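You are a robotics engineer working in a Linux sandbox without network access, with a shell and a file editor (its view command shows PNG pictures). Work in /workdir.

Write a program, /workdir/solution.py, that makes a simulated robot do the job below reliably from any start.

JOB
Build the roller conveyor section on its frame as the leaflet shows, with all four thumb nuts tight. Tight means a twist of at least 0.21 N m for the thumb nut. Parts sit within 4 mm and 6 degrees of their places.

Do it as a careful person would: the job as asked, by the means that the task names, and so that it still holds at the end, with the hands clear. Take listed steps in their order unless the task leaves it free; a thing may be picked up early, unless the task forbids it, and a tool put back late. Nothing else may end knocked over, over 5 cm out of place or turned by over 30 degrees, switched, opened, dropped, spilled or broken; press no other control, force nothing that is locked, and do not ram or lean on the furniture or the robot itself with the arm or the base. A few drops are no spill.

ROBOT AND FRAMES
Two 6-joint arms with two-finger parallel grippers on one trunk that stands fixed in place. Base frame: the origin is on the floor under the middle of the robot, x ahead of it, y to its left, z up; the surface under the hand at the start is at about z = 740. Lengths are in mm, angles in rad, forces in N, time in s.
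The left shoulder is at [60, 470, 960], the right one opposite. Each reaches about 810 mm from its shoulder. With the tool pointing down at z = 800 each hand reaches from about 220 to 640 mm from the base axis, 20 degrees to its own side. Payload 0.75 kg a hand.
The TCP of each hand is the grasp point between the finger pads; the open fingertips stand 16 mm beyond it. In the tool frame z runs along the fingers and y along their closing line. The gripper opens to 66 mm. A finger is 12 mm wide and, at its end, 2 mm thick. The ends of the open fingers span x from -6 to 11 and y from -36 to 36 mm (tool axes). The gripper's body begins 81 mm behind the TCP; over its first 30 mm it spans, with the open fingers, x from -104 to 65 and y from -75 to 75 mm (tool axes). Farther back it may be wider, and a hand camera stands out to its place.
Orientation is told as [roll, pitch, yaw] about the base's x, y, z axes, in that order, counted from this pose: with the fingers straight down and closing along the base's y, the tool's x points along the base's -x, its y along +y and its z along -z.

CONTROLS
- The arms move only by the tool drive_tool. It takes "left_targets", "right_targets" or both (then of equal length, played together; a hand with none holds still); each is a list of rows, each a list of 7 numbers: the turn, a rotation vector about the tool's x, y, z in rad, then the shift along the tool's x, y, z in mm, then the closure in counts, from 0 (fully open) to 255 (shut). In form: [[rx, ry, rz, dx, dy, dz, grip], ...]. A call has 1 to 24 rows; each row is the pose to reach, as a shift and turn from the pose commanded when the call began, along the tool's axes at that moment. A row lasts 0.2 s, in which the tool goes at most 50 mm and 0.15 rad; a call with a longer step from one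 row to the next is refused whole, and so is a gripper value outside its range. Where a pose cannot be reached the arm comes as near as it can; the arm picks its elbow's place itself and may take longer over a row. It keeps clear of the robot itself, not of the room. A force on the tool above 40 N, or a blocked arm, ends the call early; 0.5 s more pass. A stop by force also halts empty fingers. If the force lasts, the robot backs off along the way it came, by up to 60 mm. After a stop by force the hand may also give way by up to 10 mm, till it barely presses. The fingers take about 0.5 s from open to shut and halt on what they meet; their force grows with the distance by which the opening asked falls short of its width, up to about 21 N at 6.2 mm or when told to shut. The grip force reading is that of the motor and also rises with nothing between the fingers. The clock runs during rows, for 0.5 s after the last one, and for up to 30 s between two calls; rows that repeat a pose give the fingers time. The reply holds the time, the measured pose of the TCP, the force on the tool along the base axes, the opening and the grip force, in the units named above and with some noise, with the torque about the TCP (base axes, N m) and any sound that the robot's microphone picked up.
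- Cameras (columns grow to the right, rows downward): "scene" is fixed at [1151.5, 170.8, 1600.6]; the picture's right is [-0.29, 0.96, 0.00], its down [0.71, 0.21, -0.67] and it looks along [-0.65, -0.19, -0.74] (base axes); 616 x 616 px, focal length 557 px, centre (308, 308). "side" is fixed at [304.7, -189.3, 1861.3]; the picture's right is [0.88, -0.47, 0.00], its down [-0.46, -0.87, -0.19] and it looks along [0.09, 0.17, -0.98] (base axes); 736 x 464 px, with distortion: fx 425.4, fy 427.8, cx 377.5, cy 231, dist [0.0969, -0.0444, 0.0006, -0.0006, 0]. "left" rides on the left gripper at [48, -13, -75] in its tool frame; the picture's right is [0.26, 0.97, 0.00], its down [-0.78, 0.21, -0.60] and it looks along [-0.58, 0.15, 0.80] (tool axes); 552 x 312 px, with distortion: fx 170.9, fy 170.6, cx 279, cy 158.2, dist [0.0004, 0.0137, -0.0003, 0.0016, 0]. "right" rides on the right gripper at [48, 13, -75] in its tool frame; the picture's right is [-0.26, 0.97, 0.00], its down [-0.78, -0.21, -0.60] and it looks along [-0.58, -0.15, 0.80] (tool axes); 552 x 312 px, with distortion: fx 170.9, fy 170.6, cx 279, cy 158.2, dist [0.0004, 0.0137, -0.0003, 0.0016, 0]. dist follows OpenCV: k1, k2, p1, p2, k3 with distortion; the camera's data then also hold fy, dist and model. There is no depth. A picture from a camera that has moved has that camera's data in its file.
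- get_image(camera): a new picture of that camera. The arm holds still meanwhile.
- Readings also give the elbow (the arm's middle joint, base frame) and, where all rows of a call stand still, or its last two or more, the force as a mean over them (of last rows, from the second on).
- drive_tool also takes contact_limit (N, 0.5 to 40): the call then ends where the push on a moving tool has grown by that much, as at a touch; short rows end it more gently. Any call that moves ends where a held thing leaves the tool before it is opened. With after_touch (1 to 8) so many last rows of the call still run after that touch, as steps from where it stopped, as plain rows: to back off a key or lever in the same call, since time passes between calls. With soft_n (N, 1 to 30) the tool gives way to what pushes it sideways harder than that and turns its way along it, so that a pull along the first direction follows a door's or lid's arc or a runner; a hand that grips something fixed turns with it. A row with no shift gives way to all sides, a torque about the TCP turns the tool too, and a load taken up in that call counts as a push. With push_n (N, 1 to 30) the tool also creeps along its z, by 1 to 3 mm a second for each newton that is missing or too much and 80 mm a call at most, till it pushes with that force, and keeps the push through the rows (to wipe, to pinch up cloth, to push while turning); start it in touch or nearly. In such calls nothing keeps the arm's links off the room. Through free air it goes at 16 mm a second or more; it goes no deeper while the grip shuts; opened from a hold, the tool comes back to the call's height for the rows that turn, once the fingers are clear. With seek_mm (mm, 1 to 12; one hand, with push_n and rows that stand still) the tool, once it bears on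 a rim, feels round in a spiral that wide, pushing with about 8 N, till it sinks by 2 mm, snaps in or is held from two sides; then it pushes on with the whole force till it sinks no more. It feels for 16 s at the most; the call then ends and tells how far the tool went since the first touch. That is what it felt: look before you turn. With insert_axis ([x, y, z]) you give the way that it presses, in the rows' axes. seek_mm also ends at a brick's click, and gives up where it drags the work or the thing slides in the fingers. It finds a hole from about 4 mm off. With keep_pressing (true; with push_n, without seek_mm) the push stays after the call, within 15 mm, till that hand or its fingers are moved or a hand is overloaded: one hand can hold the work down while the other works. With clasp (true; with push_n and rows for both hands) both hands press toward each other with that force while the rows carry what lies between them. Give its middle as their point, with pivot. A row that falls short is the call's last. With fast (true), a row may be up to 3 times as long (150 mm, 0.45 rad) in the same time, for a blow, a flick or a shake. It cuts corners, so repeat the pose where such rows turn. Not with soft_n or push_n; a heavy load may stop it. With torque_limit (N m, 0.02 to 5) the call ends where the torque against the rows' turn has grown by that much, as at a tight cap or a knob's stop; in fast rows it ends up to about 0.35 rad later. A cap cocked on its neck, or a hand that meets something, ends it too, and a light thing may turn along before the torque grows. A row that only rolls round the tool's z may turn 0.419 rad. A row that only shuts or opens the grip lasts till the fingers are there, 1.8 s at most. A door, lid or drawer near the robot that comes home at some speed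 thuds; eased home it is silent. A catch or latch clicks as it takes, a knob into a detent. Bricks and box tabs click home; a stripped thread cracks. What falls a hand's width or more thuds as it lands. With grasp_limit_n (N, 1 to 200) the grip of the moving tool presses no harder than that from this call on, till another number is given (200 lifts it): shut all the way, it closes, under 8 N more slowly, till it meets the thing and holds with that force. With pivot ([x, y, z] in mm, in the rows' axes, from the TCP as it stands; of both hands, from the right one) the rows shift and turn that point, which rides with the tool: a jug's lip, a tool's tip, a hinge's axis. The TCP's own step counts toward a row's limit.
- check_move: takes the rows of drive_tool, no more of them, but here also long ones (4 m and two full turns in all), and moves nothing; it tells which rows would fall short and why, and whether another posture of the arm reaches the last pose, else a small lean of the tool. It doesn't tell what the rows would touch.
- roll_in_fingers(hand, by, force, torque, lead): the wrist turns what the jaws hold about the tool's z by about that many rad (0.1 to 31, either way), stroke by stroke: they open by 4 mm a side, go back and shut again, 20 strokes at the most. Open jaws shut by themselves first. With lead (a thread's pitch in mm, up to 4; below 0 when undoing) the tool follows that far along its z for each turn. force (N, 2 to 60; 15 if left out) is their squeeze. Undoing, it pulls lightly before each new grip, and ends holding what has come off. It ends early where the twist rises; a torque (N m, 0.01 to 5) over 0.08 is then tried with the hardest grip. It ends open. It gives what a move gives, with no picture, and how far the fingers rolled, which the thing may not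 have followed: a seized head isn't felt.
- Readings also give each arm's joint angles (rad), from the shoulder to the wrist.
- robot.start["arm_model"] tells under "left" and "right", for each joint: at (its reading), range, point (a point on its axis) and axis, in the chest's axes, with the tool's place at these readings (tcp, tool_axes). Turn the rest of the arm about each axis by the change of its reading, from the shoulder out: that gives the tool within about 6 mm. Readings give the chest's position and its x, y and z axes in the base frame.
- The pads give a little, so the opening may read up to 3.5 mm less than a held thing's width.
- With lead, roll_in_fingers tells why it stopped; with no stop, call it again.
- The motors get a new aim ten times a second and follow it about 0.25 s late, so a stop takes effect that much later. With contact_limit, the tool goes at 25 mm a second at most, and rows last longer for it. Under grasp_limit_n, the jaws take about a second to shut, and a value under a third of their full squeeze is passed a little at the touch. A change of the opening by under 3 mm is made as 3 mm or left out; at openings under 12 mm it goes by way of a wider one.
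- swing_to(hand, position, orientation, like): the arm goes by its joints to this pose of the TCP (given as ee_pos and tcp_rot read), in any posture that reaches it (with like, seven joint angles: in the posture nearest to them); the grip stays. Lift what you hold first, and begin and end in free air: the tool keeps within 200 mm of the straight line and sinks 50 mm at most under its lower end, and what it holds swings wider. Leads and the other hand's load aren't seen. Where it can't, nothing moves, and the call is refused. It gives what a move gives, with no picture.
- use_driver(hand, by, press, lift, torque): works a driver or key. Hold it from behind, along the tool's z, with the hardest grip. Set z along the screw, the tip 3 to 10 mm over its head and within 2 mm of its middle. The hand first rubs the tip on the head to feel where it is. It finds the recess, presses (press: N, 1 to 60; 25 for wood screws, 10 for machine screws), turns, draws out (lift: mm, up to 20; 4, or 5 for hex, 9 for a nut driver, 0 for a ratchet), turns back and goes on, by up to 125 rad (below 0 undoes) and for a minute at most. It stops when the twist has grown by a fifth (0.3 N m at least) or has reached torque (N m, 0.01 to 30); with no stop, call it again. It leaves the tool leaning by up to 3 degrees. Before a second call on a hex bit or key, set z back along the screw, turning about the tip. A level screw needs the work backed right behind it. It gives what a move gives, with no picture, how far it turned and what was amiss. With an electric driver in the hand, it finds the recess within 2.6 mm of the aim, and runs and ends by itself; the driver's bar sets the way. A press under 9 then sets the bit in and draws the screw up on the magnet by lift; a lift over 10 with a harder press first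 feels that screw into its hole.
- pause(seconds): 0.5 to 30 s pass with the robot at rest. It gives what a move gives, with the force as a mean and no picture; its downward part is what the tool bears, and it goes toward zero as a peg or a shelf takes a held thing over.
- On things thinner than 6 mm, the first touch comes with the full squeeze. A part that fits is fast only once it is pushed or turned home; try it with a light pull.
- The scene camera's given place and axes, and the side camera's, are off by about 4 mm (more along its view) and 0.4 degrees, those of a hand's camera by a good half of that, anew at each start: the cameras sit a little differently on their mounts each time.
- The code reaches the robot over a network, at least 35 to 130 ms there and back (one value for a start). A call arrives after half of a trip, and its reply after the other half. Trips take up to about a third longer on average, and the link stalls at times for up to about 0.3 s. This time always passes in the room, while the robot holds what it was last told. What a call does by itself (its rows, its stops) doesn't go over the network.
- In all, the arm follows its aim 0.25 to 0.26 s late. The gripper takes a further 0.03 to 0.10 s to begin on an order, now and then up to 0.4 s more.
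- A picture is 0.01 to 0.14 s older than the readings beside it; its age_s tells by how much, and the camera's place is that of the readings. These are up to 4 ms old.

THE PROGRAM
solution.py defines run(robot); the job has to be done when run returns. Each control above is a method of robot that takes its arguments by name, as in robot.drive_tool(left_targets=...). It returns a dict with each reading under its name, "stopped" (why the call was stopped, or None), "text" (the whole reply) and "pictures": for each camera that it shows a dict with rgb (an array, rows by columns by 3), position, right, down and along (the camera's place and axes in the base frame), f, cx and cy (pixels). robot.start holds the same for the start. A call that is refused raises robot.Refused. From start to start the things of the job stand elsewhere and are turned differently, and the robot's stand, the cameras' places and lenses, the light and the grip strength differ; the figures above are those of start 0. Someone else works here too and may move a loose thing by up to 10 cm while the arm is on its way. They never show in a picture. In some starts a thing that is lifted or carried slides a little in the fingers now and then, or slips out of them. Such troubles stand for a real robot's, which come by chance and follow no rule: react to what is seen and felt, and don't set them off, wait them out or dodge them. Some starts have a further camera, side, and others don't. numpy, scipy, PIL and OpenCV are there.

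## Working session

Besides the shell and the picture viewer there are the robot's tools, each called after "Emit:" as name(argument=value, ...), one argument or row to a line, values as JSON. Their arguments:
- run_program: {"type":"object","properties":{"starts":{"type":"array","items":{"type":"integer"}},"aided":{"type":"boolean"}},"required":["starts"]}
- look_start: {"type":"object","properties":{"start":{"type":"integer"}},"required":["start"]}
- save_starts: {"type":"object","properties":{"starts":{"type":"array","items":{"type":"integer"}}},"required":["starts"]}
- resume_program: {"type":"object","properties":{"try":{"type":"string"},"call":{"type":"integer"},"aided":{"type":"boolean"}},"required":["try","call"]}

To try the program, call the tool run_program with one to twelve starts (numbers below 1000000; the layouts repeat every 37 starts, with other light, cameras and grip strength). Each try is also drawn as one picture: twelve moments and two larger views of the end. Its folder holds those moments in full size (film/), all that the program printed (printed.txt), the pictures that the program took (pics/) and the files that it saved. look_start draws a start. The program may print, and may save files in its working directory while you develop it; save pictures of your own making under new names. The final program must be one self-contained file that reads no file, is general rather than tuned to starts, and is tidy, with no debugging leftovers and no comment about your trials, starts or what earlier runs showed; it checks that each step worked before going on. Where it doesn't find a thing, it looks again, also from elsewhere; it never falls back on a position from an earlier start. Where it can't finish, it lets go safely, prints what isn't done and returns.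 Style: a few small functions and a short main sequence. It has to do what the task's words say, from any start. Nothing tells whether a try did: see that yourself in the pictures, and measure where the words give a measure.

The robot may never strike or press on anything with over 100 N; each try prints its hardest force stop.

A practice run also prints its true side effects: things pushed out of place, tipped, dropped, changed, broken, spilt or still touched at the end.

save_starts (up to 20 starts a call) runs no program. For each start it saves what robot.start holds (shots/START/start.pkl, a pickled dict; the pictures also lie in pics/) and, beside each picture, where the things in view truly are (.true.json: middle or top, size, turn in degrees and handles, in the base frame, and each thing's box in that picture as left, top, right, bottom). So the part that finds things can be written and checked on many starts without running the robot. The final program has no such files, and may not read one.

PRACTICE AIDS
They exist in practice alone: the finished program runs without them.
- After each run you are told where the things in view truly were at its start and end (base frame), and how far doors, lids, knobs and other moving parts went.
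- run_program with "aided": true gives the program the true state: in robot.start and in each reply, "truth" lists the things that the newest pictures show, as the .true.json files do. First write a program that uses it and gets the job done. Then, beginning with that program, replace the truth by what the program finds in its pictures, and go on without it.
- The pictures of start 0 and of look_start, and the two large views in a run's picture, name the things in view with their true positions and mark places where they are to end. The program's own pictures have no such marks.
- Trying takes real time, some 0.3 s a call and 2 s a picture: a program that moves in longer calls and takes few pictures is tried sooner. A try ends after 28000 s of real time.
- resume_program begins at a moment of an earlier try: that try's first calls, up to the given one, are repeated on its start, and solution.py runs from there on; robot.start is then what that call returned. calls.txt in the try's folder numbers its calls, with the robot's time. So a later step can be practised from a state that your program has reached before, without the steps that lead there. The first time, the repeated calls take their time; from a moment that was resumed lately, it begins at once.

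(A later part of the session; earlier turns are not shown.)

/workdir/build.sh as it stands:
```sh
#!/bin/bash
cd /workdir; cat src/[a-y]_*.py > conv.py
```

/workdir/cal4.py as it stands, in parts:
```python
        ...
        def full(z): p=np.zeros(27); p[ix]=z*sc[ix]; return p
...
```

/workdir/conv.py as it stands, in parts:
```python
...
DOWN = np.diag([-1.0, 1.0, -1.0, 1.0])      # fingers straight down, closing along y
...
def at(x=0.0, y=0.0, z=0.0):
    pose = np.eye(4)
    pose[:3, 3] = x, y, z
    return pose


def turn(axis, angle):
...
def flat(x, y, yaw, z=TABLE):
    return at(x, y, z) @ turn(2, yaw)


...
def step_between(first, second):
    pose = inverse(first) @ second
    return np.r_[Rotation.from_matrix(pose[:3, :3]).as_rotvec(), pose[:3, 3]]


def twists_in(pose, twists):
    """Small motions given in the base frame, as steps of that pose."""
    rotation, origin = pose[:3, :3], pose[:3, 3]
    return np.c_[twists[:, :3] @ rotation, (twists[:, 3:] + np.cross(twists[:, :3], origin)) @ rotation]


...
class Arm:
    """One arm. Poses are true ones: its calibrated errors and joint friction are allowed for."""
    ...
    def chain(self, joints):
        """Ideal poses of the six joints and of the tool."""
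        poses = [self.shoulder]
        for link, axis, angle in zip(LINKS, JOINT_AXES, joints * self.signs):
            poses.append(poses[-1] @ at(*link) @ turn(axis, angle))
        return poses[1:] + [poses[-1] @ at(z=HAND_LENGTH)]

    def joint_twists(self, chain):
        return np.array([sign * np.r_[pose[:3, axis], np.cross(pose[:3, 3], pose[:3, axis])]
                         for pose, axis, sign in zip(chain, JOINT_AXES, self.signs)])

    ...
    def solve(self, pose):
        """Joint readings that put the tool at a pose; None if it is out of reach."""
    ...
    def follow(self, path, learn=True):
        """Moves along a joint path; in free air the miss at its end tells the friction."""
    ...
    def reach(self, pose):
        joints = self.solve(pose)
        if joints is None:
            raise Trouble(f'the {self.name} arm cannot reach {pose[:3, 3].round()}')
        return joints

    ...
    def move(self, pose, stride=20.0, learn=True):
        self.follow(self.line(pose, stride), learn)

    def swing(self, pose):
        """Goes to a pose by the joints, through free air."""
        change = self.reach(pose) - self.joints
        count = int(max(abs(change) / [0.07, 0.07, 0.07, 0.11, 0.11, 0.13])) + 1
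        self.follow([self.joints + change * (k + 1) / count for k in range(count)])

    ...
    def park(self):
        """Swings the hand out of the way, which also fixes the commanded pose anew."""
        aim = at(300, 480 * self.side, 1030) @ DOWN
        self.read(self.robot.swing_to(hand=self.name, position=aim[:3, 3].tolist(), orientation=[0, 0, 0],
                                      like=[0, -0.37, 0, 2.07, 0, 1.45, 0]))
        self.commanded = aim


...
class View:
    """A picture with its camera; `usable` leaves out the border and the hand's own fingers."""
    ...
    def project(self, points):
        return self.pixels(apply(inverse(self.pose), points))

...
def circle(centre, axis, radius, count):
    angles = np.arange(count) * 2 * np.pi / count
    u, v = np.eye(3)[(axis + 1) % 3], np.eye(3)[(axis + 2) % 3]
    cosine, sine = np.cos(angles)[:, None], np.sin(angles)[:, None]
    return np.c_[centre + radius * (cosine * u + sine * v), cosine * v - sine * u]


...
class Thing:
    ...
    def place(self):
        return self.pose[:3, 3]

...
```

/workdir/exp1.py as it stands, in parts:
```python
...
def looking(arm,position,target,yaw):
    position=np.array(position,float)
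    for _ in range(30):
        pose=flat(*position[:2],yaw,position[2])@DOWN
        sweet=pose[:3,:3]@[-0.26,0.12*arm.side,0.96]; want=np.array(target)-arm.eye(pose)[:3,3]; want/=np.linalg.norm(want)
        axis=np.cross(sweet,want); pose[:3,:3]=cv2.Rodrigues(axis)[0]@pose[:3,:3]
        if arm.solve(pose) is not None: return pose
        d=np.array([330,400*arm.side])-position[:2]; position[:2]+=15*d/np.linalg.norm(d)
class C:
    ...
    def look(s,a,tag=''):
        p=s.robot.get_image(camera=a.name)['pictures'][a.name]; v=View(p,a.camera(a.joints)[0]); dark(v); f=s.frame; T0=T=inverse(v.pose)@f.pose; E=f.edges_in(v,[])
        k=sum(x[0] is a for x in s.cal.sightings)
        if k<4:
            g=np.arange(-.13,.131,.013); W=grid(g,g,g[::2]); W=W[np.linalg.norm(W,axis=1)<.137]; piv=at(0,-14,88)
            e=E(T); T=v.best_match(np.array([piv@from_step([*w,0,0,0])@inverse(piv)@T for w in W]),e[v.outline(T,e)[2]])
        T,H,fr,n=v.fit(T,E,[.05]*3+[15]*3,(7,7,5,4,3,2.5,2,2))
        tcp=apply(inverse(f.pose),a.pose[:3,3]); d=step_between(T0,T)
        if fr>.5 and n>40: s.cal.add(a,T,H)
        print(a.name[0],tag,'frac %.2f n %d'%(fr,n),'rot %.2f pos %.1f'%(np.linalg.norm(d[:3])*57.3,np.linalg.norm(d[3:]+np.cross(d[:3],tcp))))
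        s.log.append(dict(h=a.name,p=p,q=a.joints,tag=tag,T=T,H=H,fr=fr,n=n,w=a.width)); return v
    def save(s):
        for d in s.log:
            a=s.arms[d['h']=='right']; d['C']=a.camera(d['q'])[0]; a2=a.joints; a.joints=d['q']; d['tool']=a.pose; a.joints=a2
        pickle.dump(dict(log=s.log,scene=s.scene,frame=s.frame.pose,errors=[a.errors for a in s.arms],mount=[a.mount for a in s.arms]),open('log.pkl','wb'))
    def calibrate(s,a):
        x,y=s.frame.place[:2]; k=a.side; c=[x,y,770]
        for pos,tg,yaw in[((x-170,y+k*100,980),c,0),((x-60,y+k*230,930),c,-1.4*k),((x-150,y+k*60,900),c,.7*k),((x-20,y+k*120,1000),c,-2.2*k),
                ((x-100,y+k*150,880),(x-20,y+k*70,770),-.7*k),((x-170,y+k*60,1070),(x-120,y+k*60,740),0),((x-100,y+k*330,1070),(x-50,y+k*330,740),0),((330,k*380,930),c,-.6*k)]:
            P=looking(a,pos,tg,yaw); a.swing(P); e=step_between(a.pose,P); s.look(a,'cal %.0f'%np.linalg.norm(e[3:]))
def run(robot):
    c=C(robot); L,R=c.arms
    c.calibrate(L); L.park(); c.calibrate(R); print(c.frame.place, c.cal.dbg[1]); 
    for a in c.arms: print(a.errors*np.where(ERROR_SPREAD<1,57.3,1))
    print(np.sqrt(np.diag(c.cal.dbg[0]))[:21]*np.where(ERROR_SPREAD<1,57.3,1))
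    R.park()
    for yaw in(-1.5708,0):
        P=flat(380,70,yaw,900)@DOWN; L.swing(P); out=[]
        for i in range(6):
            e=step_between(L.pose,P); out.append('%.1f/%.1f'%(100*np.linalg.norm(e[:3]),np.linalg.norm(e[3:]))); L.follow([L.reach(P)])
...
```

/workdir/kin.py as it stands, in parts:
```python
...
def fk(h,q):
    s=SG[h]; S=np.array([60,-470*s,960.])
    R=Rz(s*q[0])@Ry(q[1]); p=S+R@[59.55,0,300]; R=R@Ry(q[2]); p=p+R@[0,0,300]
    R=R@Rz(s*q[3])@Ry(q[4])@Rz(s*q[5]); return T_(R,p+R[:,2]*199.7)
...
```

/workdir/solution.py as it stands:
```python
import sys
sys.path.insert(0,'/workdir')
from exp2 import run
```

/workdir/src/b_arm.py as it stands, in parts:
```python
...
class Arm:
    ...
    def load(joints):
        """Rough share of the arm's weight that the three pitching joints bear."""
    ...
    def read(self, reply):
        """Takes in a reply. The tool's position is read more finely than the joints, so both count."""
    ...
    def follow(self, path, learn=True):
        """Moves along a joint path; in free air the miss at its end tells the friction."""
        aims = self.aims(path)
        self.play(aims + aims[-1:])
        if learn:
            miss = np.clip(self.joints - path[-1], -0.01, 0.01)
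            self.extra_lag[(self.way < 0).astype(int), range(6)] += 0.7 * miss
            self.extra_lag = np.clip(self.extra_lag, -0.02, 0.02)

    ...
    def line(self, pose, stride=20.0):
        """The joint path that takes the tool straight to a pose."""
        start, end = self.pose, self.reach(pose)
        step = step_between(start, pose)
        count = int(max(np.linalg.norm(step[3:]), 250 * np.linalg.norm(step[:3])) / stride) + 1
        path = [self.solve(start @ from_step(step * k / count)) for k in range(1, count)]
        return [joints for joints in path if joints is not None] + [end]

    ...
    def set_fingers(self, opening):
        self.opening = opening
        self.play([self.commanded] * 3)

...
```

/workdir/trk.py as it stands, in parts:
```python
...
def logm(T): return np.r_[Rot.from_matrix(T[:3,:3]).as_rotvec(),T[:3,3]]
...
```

View /workdir/v/f.png

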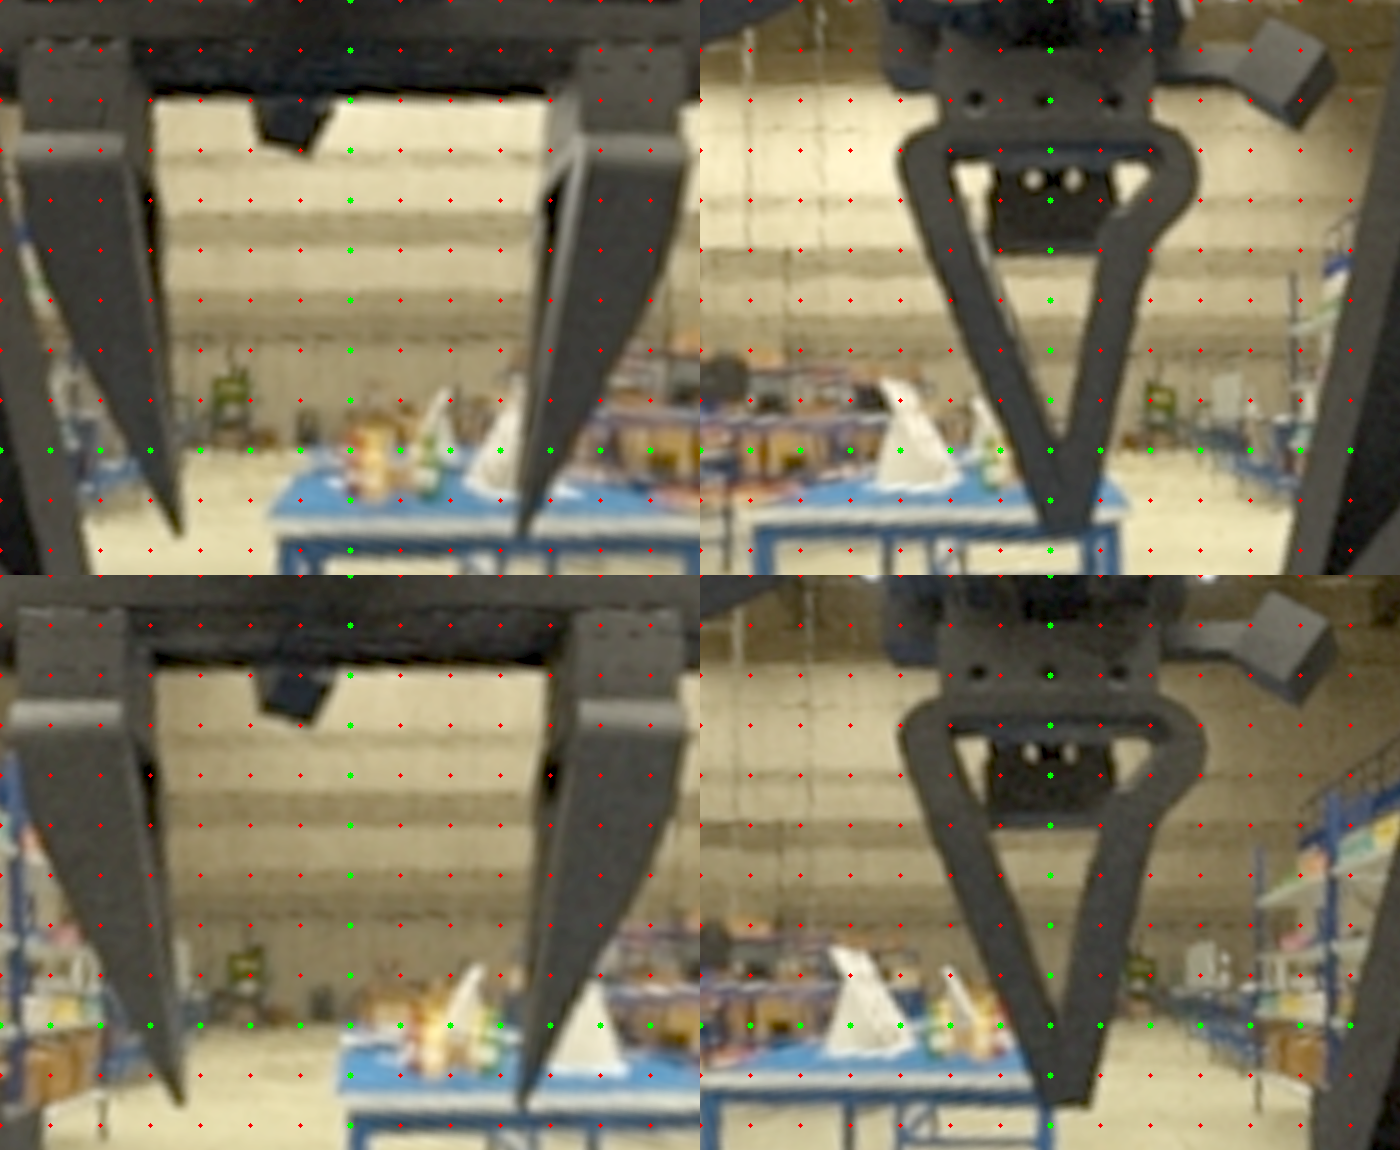

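```bash
cd /workdir; python3 - <<'E'
import pickle,numpy as np,cv2
rec=pickle.load(open('runs/011_start0/rec.pkl','rb')); c=np.array([r[0] for r in rec])*1e3; m=np.array([r[1] for r in rec])*1e3
im=np.full((1080,1400,3),255,np.uint8)
for j in range(6):
    o=np.array([700*(j%2)+5,360*(j//2)+190])
    for y in range(-30,31,10): cv2.line(im,(o[0],o[1]-y*4),(o[0]+690,o[1]-y*4),(225,225,225),1)
    for a,col in((c[:,j]-c[0,j],(0,0,255)),(m[:,j]-c[0,j],(255,0,0))):
        cv2.polylines(im,[(np.c_[np.arange(len(a))*5,-a*4]+o).astype(np.int32)],False,col,1,cv2.LINE_AA)
    cv2.putText(im,'q%d'%(j+1),(o[0],o[1]-150),0,.7,(0,0,0),2)
cv2.imwrite('v/p.png',im)
print(np.std(np.diff(m[-10:],axis=0),0)/1.41)
E
```

```text
[0.14190766 0.1786791  0.34881654 0.12724836 0.42611607 0.04893634]
```

View /workdir/v/p.png

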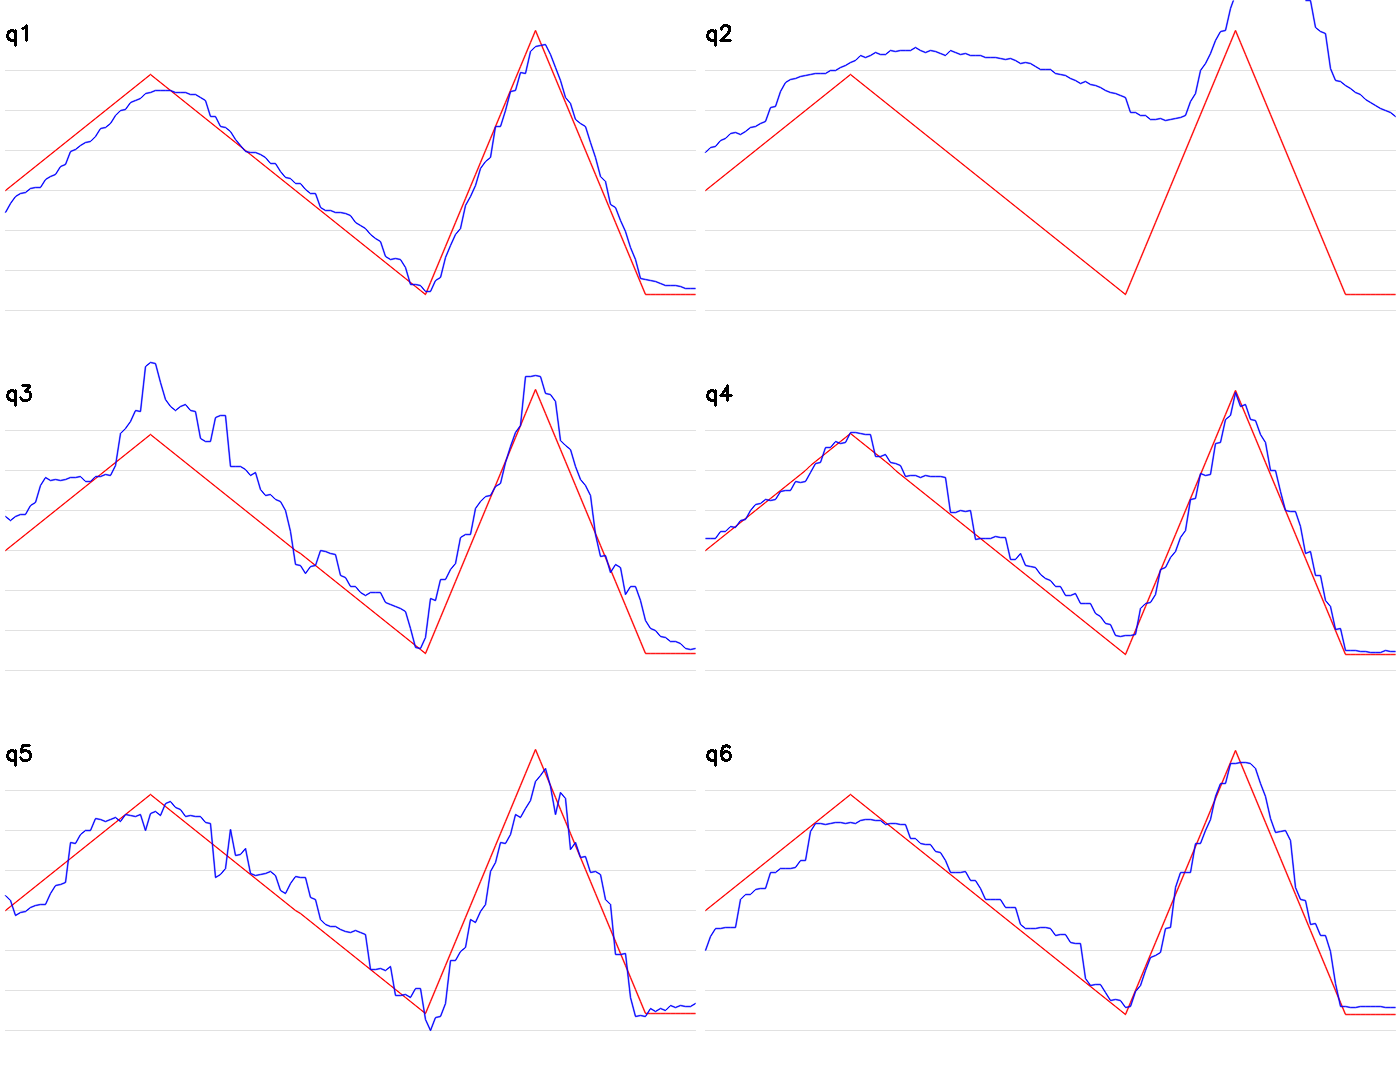

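```bash
cd /workdir; python3 - <<'E'
import pickle,numpy as np,cv2
from kin import *; from trk import logm,inv
rec=pickle.load(open('runs/011_start0/rec.pkl','rb'))
e=np.array([logm(inv(fk('left',c))@fk('left',m)) for c,m in rec]); e[:,:3]*=1e3
im=np.full((900,1400,3),255,np.uint8)
for j in range(6):
    o=np.array([700*(j//3)+5,300*(j%3)+150]); k=8 if j<3 or j==5 else 30
    for y in range(-30,31,5 if k==8 else 1):
        if abs(y*k)<140: cv2.line(im,(o[0],o[1]-y*k),(o[0]+690,o[1]-y*k),(225,225,225),1)
    a=e[:,j]-e[:,j].mean(); cv2.polylines(im,[(np.c_[np.arange(len(a))*5,-a*k]+o).astype(np.int32)],False,(255,0,0),1,cv2.LINE_AA)
    for x in(30,85,107,129): cv2.line(im,(o[0]+5*x,o[1]-140),(o[0]+5*x,o[1]+140),(0,0,255),1)
    cv2.putText(im,'rx ry rz x y z'.split()[j],(o[0],o[1]-120),0,.7,(0,0,0),2)
cv2.imwrite('v/p.png',im)
E
```

```text
(no output)
```

View /workdir/v/p.png

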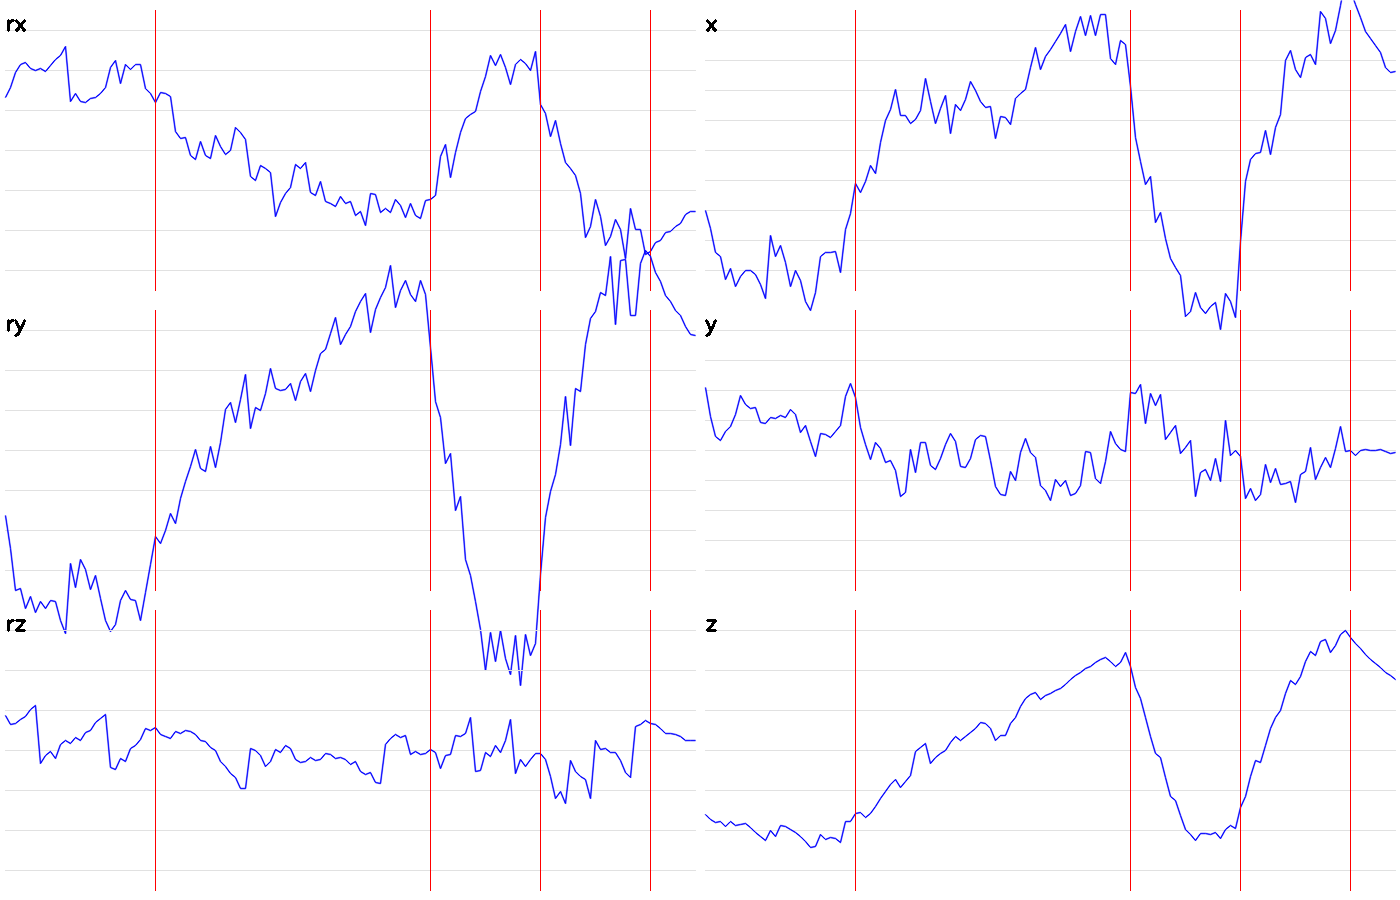

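```bash
cd /workdir; cat > exp2.py <<'E'
from conv import *
import pickle
np.set_printoptions(precision=2,suppress=True,linewidth=170)
def dls(a,P,damp):
    ch=a.chain(a.joints); T=a.pose; F=at(*T[:3,3]); J=twists_in(F,a.joint_twists(ch)); e=step_between(T,P); e=np.r_[T[:3,:3]@e[:3],T[:3,:3]@e[3:]]
    w=1/np.array([.01,.01,.003,.3,.3,1.5]); A=J*w
    return a.joints+np.linalg.solve(A@A.T+np.diag(1/np.array(damp)**2),A@(e*w))
def run(robot):
    L,R=[Arm(robot,h) for h in('left','right')]; R.park(); L.park(); rng=np.random.default_rng(1); res={}
    for rep in range(10):
        r=rng.uniform(400,585); az=rng.uniform(-1,-.5); P=flat(60+r*np.cos(az),470+r*np.sin(az),rng.uniform(-1.5,0),880)@DOWN
        for name,gain,damp,back in[('all.3',.3,None,1),('dls.3',.3,[.004,.003,.003,.008,.008,.02],1),('dls.6',.6,[.004,.003,.003,.008,.008,.02],1),('wrist.3',.3,[.001,.002,.001,.01,.01,.02],1),('wrist.3b',.3,[.001,.002,.001,.01,.01,.02],.6)]:
            L.extra_lag*=0; L.swing(at(*rng.normal(0,8,2),40)@P@turn(2,rng.normal(0,.1))); L.move(P); out=[]
            for i in range(7):
                T=L.pose; e=step_between(P,T); out.append([np.hypot(*e[3:5]),abs(e[5]),1e3*abs(e[2]),1e3*np.hypot(*e[:2])])
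                if i==6: break
                q=L.reach(P) if damp is None else dls(L,P,damp); q=L.joints+back*(q-L.joints); L.follow([q],learn=False); L.extra_lag[(L.way<0).astype(int),range(6)]+=gain*(L.joints-q)
            res.setdefault(name,[]).append(out)
    for k,v in res.items(): v=np.array(v); print(k,'xy',np.sqrt((v[:,:,0]**2).mean(0)),'late',np.sqrt((v[:,3:]**2).mean((0,1))),'P<.6',(v[:,2:,0]<.6).mean())
E
./build.sh
```

```text
(no output)
```

Emit:
run_program(
  starts=[13],
)

```text
start 13: the program ran to its end; ended at 462 s after 402 calls; force stops 0; side effects: none; picture: runs/012_start13/film.png
truly, at the start (base frame, mm): steel roller middle [443.0, 345.0, 761.0], turned 0.0 degrees; steel roller middle [551.0, 345.0, 761.0], turned 180.0 degrees; steel roller middle [599.0, 345.0, 761.0], turned 0.0 degrees; brake roller middle [495.0, 345.0, 761.0], turned 0.0 degrees; steel roller middle [703.0, 345.0, 761.0], turned 0.0 degrees; brake roller middle [651.0, 345.0, 761.0], turned 0.0 degrees; end stop middle [620.0, -315.0, 789.0], turned -90.0 degrees; guide bar middle [614.0, -166.0, 748.0], turned 0.0 degrees; guide bar middle [730.0, -242.0, 748.0], turned -6.0 degrees; thumb nut middle [396.0, -185.0, 748.0], turned -95.0 degrees; thumb nut middle [393.0, -34.0, 748.0], turned 177.0 degrees; thumb nut middle [428.0, 207.0, 748.0], turned 99.0 degrees; thumb nut middle [445.0, 40.0, 748.0], turned 26.0 degrees
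truly, at the end (base frame, mm): steel roller middle [443.0, 345.0, 761.0], turned 0.0 degrees; steel roller middle [551.0, 345.0, 761.0], turned 180.0 degrees; steel roller middle [599.0, 345.0, 761.0], turned 0.0 degrees; brake roller middle [495.0, 345.0, 761.0], turned 0.0 degrees; steel roller middle [703.0, 345.0, 761.0], turned 0.0 degrees; brake roller middle [651.0, 345.0, 761.0], turned 0.0 degrees; end stop middle [620.0, -315.0, 789.0], turned -90.0 degrees; guide bar middle [614.0, -166.0, 748.0], turned 0.0 degrees; guide bar middle [730.0, -242.0, 748.0], turned -6.0 degrees; thumb nut middle [396.0, -185.0, 748.0], turned -95.0 degrees; thumb nut middle [393.0, -34.0, 748.0], turned 177.0 degrees; thumb nut middle [428.0, 207.0, 748.0], turned 99.0 degrees; thumb nut middle [445.0, 40.0, 748.0], turned 26.0 degrees; conveyor frame middle [600.0, 50.0, 777.0], turned -90.0 degrees
all.3 xy [1.65 0.99 1.   1.3  0.84 0.59 0.72] late [0.9  0.74 3.21 3.17] P<.6 0.46
dls.3 xy [1.43 1.91 1.49 1.02 0.81 1.62 1.43] late [1.26 1.06 2.96 6.75] P<.6 0.3
dls.6 xy [1.71 1.86 1.33 0.86 0.9  0.8  0.79] late [0.84 1.06 2.92 6.45] P<.6 0.34
wrist.3 xy [1.83 0.99 0.91 0.93 0.93 0.89 0.65] late [ 0.86  1.19  2.86 10.09] P<.6 0.38
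wrist.3b xy [1.09 1.2  1.12 1.   1.02 0.97 1.07] late [1.02 2.37 3.18 6.13] P<.6 0.14
```

```bash
cd /workdir; sed -i 's/+= 0.7 \* miss/+= 0.35 * miss/' src/b_arm.py; python3 - <<'E'
import pickle,numpy as np,cv2
D=pickle.load(open('runs/010_start0/log.pkl','rb')); L=D['log']
ims=[L[i]['p']['rgb'] for i in(0,1,3,5,6,7,8,9,11,13,14,15)]
cv2.imwrite('v/g.png',np.vstack([np.hstack(ims[i*3:i*3+3]) for i in range(4)])[:,:,::-1])
E
```

```text
(no output)
```

View /workdir/v/g.png

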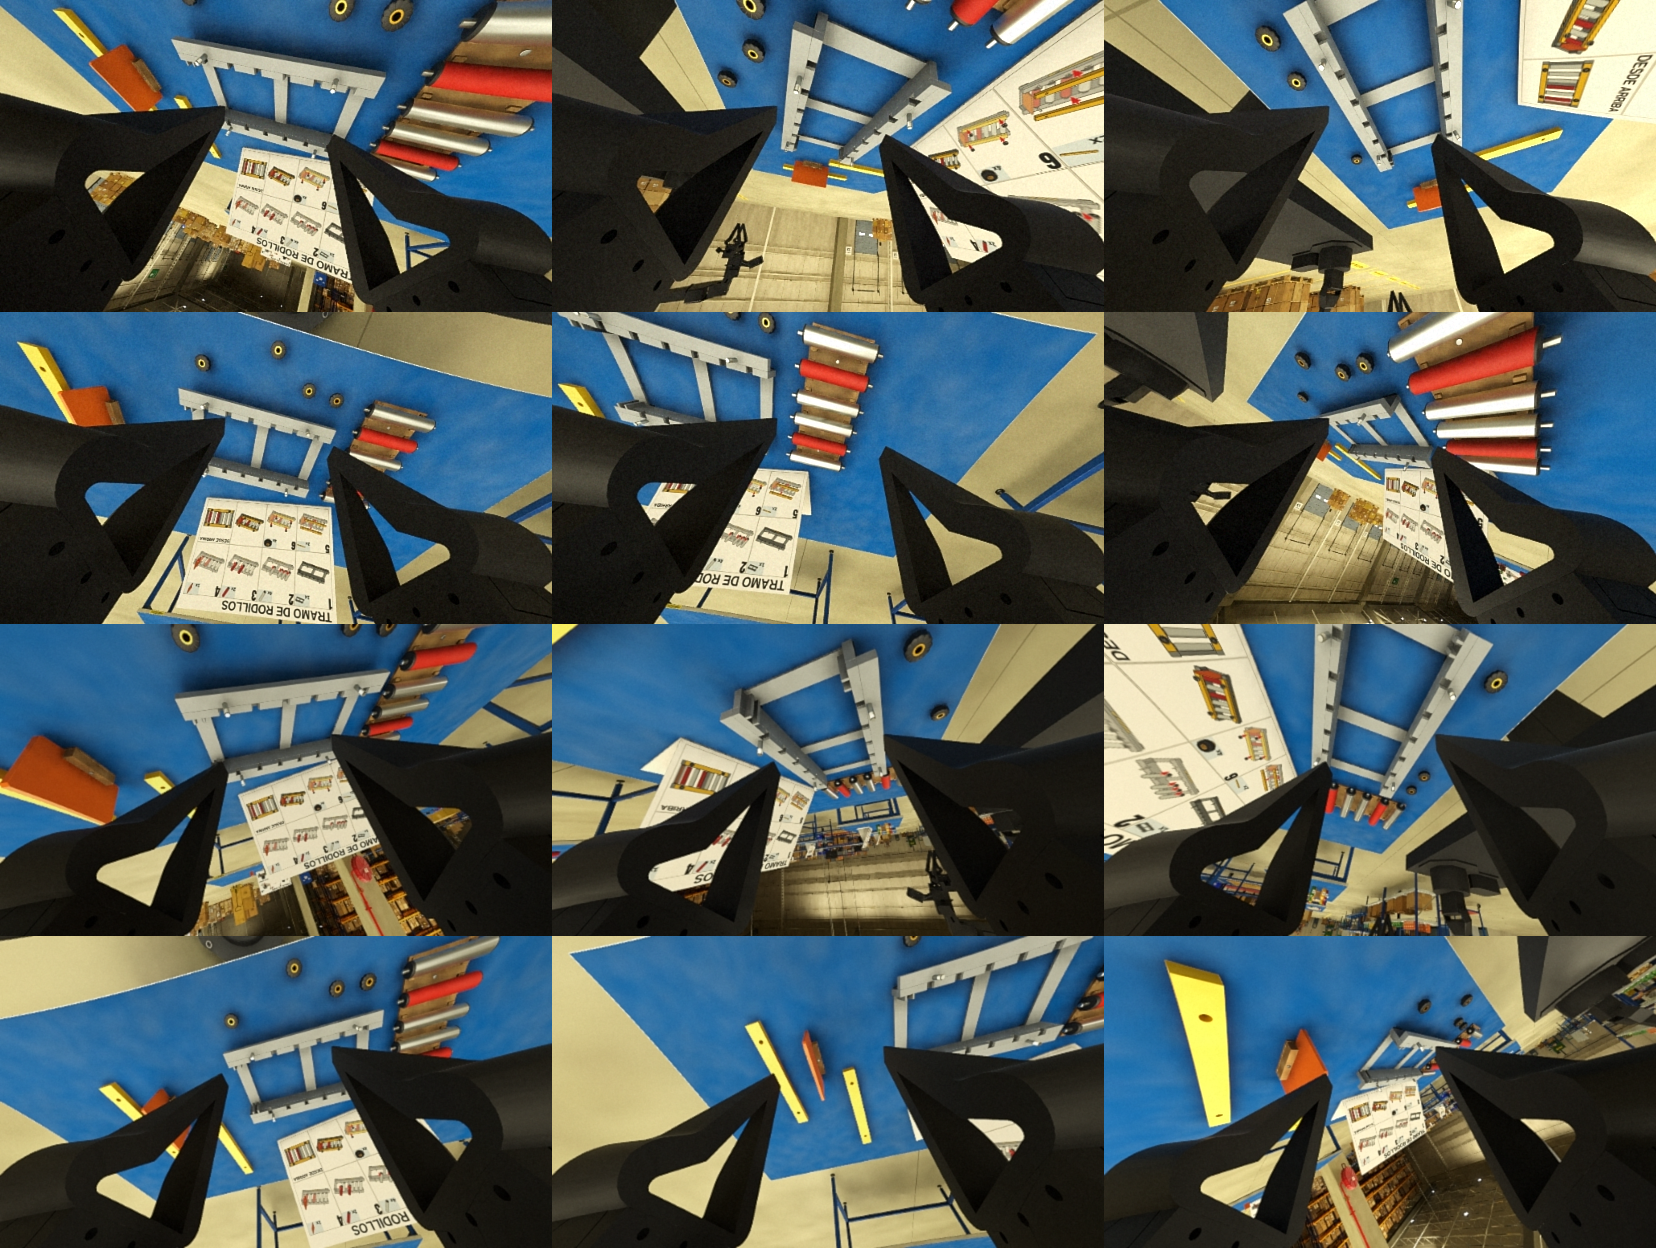

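```bash
cd /workdir; python3 - <<'E'
import pickle,numpy as np,cv2
from conv import *
def ortho(d,o,u,v,w,h,k):
    V=View(d['p'],d['C']); U,W=np.meshgrid((np.arange(w*k)-w*k//2)/k,(np.arange(h*k)-h*k//2)/k)
    P=np.array(o)+U[...,None]*np.array(u)+W[...,None]*np.array(v)
    im=cv2.remap(d['p']['rgb'],*np.moveaxis(V.project(P).astype(np.float32),-1,0),cv2.INTER_CUBIC)
    for a in range(-(w//20)*10,w//2,10):
        for b in range(-(h//20)*10,h//2,10): cv2.circle(im,(a*k+w*k//2,b*k+h*k//2),1 if a*b else 2,(255,0,255) if a*b else (0,255,0),-1)
    return im
D=pickle.load(open('runs/010_start0/log.pkl','rb')); L=D['log']; off=D['frame'][:3,3]-[500,50,740]
a=ortho(L[7],off+[395,345,761],[0,1,0],[1,0,0],180,140,4); b=ortho(L[6],off+[395,345,761],[0,1,0],[1,0,0],180,140,4)
c=ortho(L[15],off+[520,-315,789],[1,0,0],[0,0,-1],180,110,4); d=ortho(L[8],off+[520,-315,789],[1,0,0],[0,0,-1],180,110,4)
e=[ortho(L[i],off+p,[0,1,0],[1,0,0],45,45,8) for i,p in((4,[343,204,757]),(4,[339,141,757]),(9,[344,-85,757]),(10,[344,-85,757]))]
cv2.imwrite('v/g.png',np.vstack([np.hstack([a,b]),np.hstack([c,d]),np.hstack(e)])[:,:,::-1])
E
```

```text
(no output)
```

View /workdir/v/g.png

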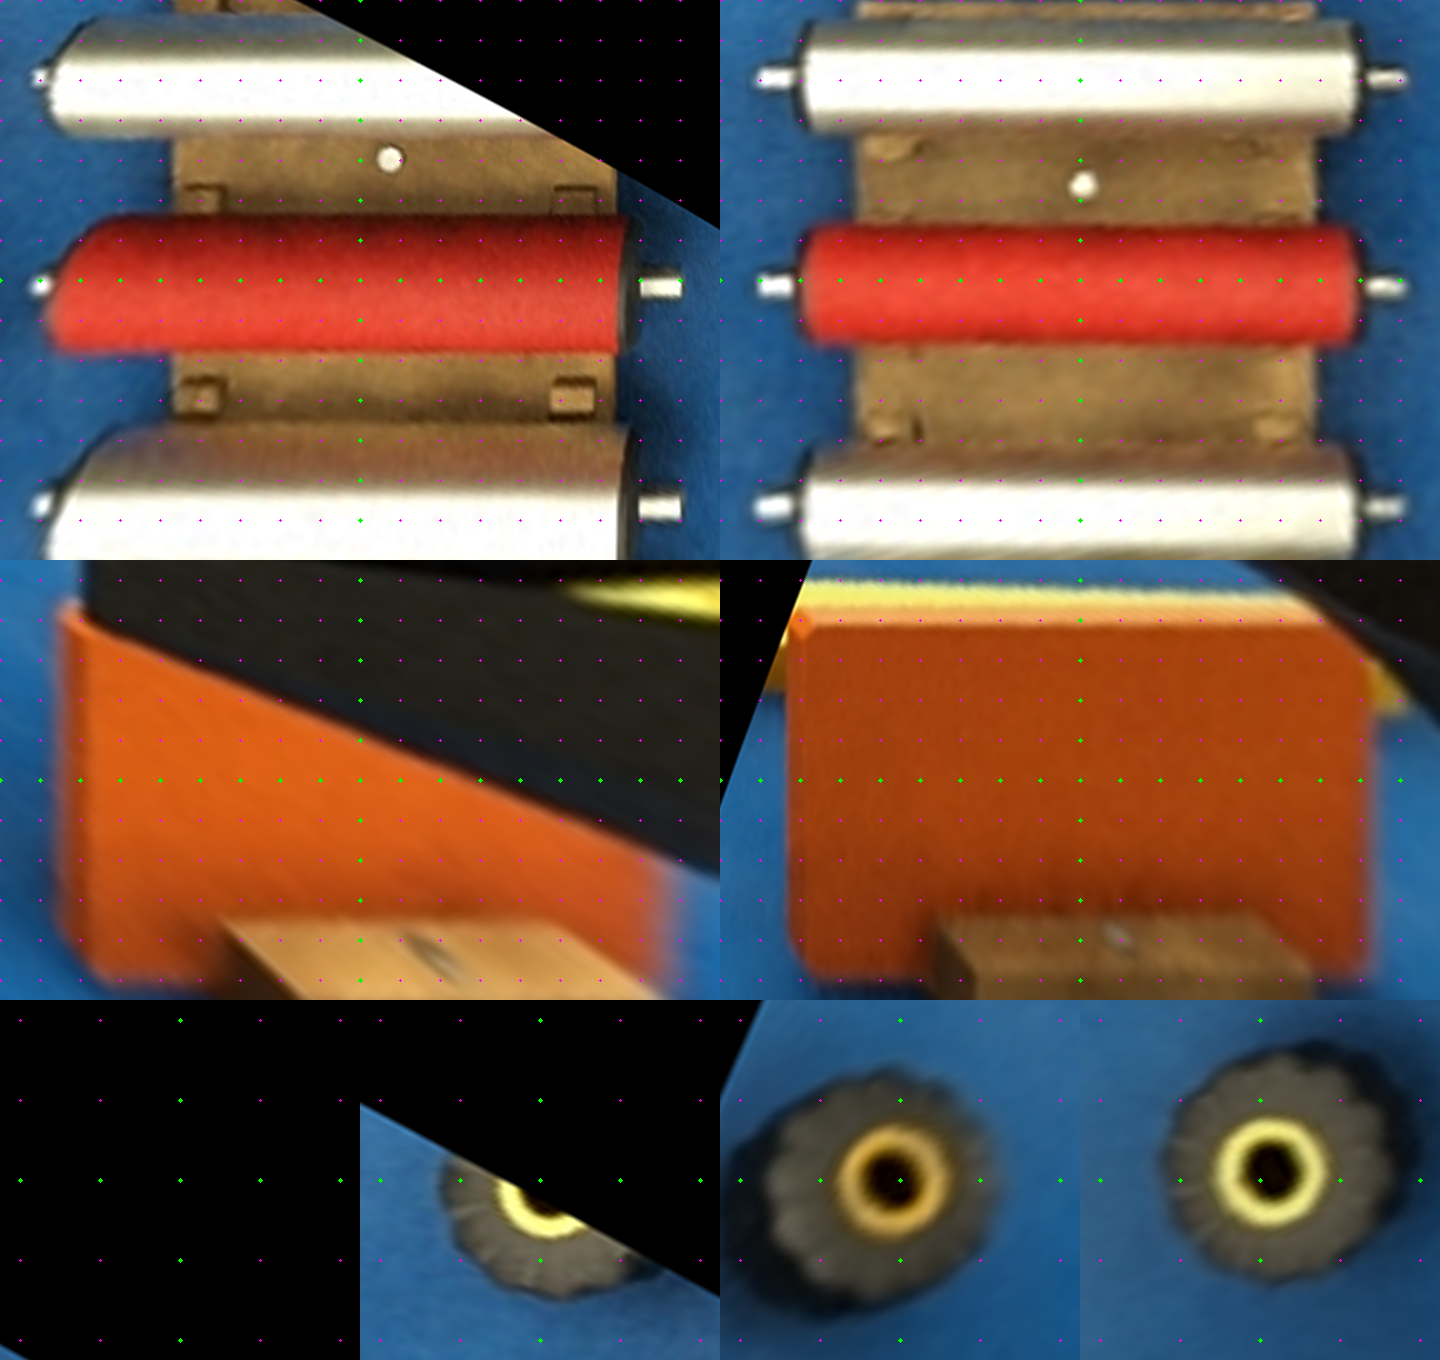

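```bash
cd /workdir; df -h . | tail -1; python3 - <<'E'
s=open('exp1.py').read()
i=s.index('    def calibrate'); 
s=s[:i]+'''    def calibrate(s,a):
        x,y=s.frame.place[:2]; k=a.side; c=[x,y,770]
        for pos,tg,yaw in[((x-170,y+k*100,980),c,0),((x-60,y+k*230,930),c,-1.4*k),((x-150,y+k*60,900),c,.7*k),((x-20,y+k*120,1000),c,-2.2*k),
                ((x-100,y+k*150,880),(x-20,y+k*70,770),-.7*k),((330,k*380,930),c,-.6*k)]:
            P=looking(a,pos,tg,yaw); a.swing(P); s.look(a,'cal')
        for pos,tg,yaw in[((x-170,y+k*60,1060),(x-140,y+k*60,740),0),((x-50,y+k*100,1060),(x+100,y+k*80,740),0),((x,y+k*330,1060),(x+120,y+k*330,740),0),((x-130,y+k*350,1060),(x-90,y+k*350,740),0),((x-30,y+k*350,1060),(x-30,y+k*300,740),-1.4*k)]:
            P=looking(a,pos,tg,yaw); a.opening=66; a.swing(P); s.look(a,'sur')
            if tg[0]==x-90: a.set_fingers(0); s.look(a,'shut')
        a.park()
def run(robot):
    c=C(robot); L,R=c.arms
    c.calibrate(L); c.calibrate(R); print(c.frame.place,'minfrac',min(d['fr'] for d in c.log),'minw',c.cal.dbg[1].min())
    c.save()
'''
s=s.replace("        print(a.name[0],tag","        if 0: print(a.name[0],tag")
open('exp1.py','w').write(s)
E
./build.sh; sed -i 's/exp2/exp1/' solution.py
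```

```text
/dev/vda        252G  2.0G   80G   3% /
```

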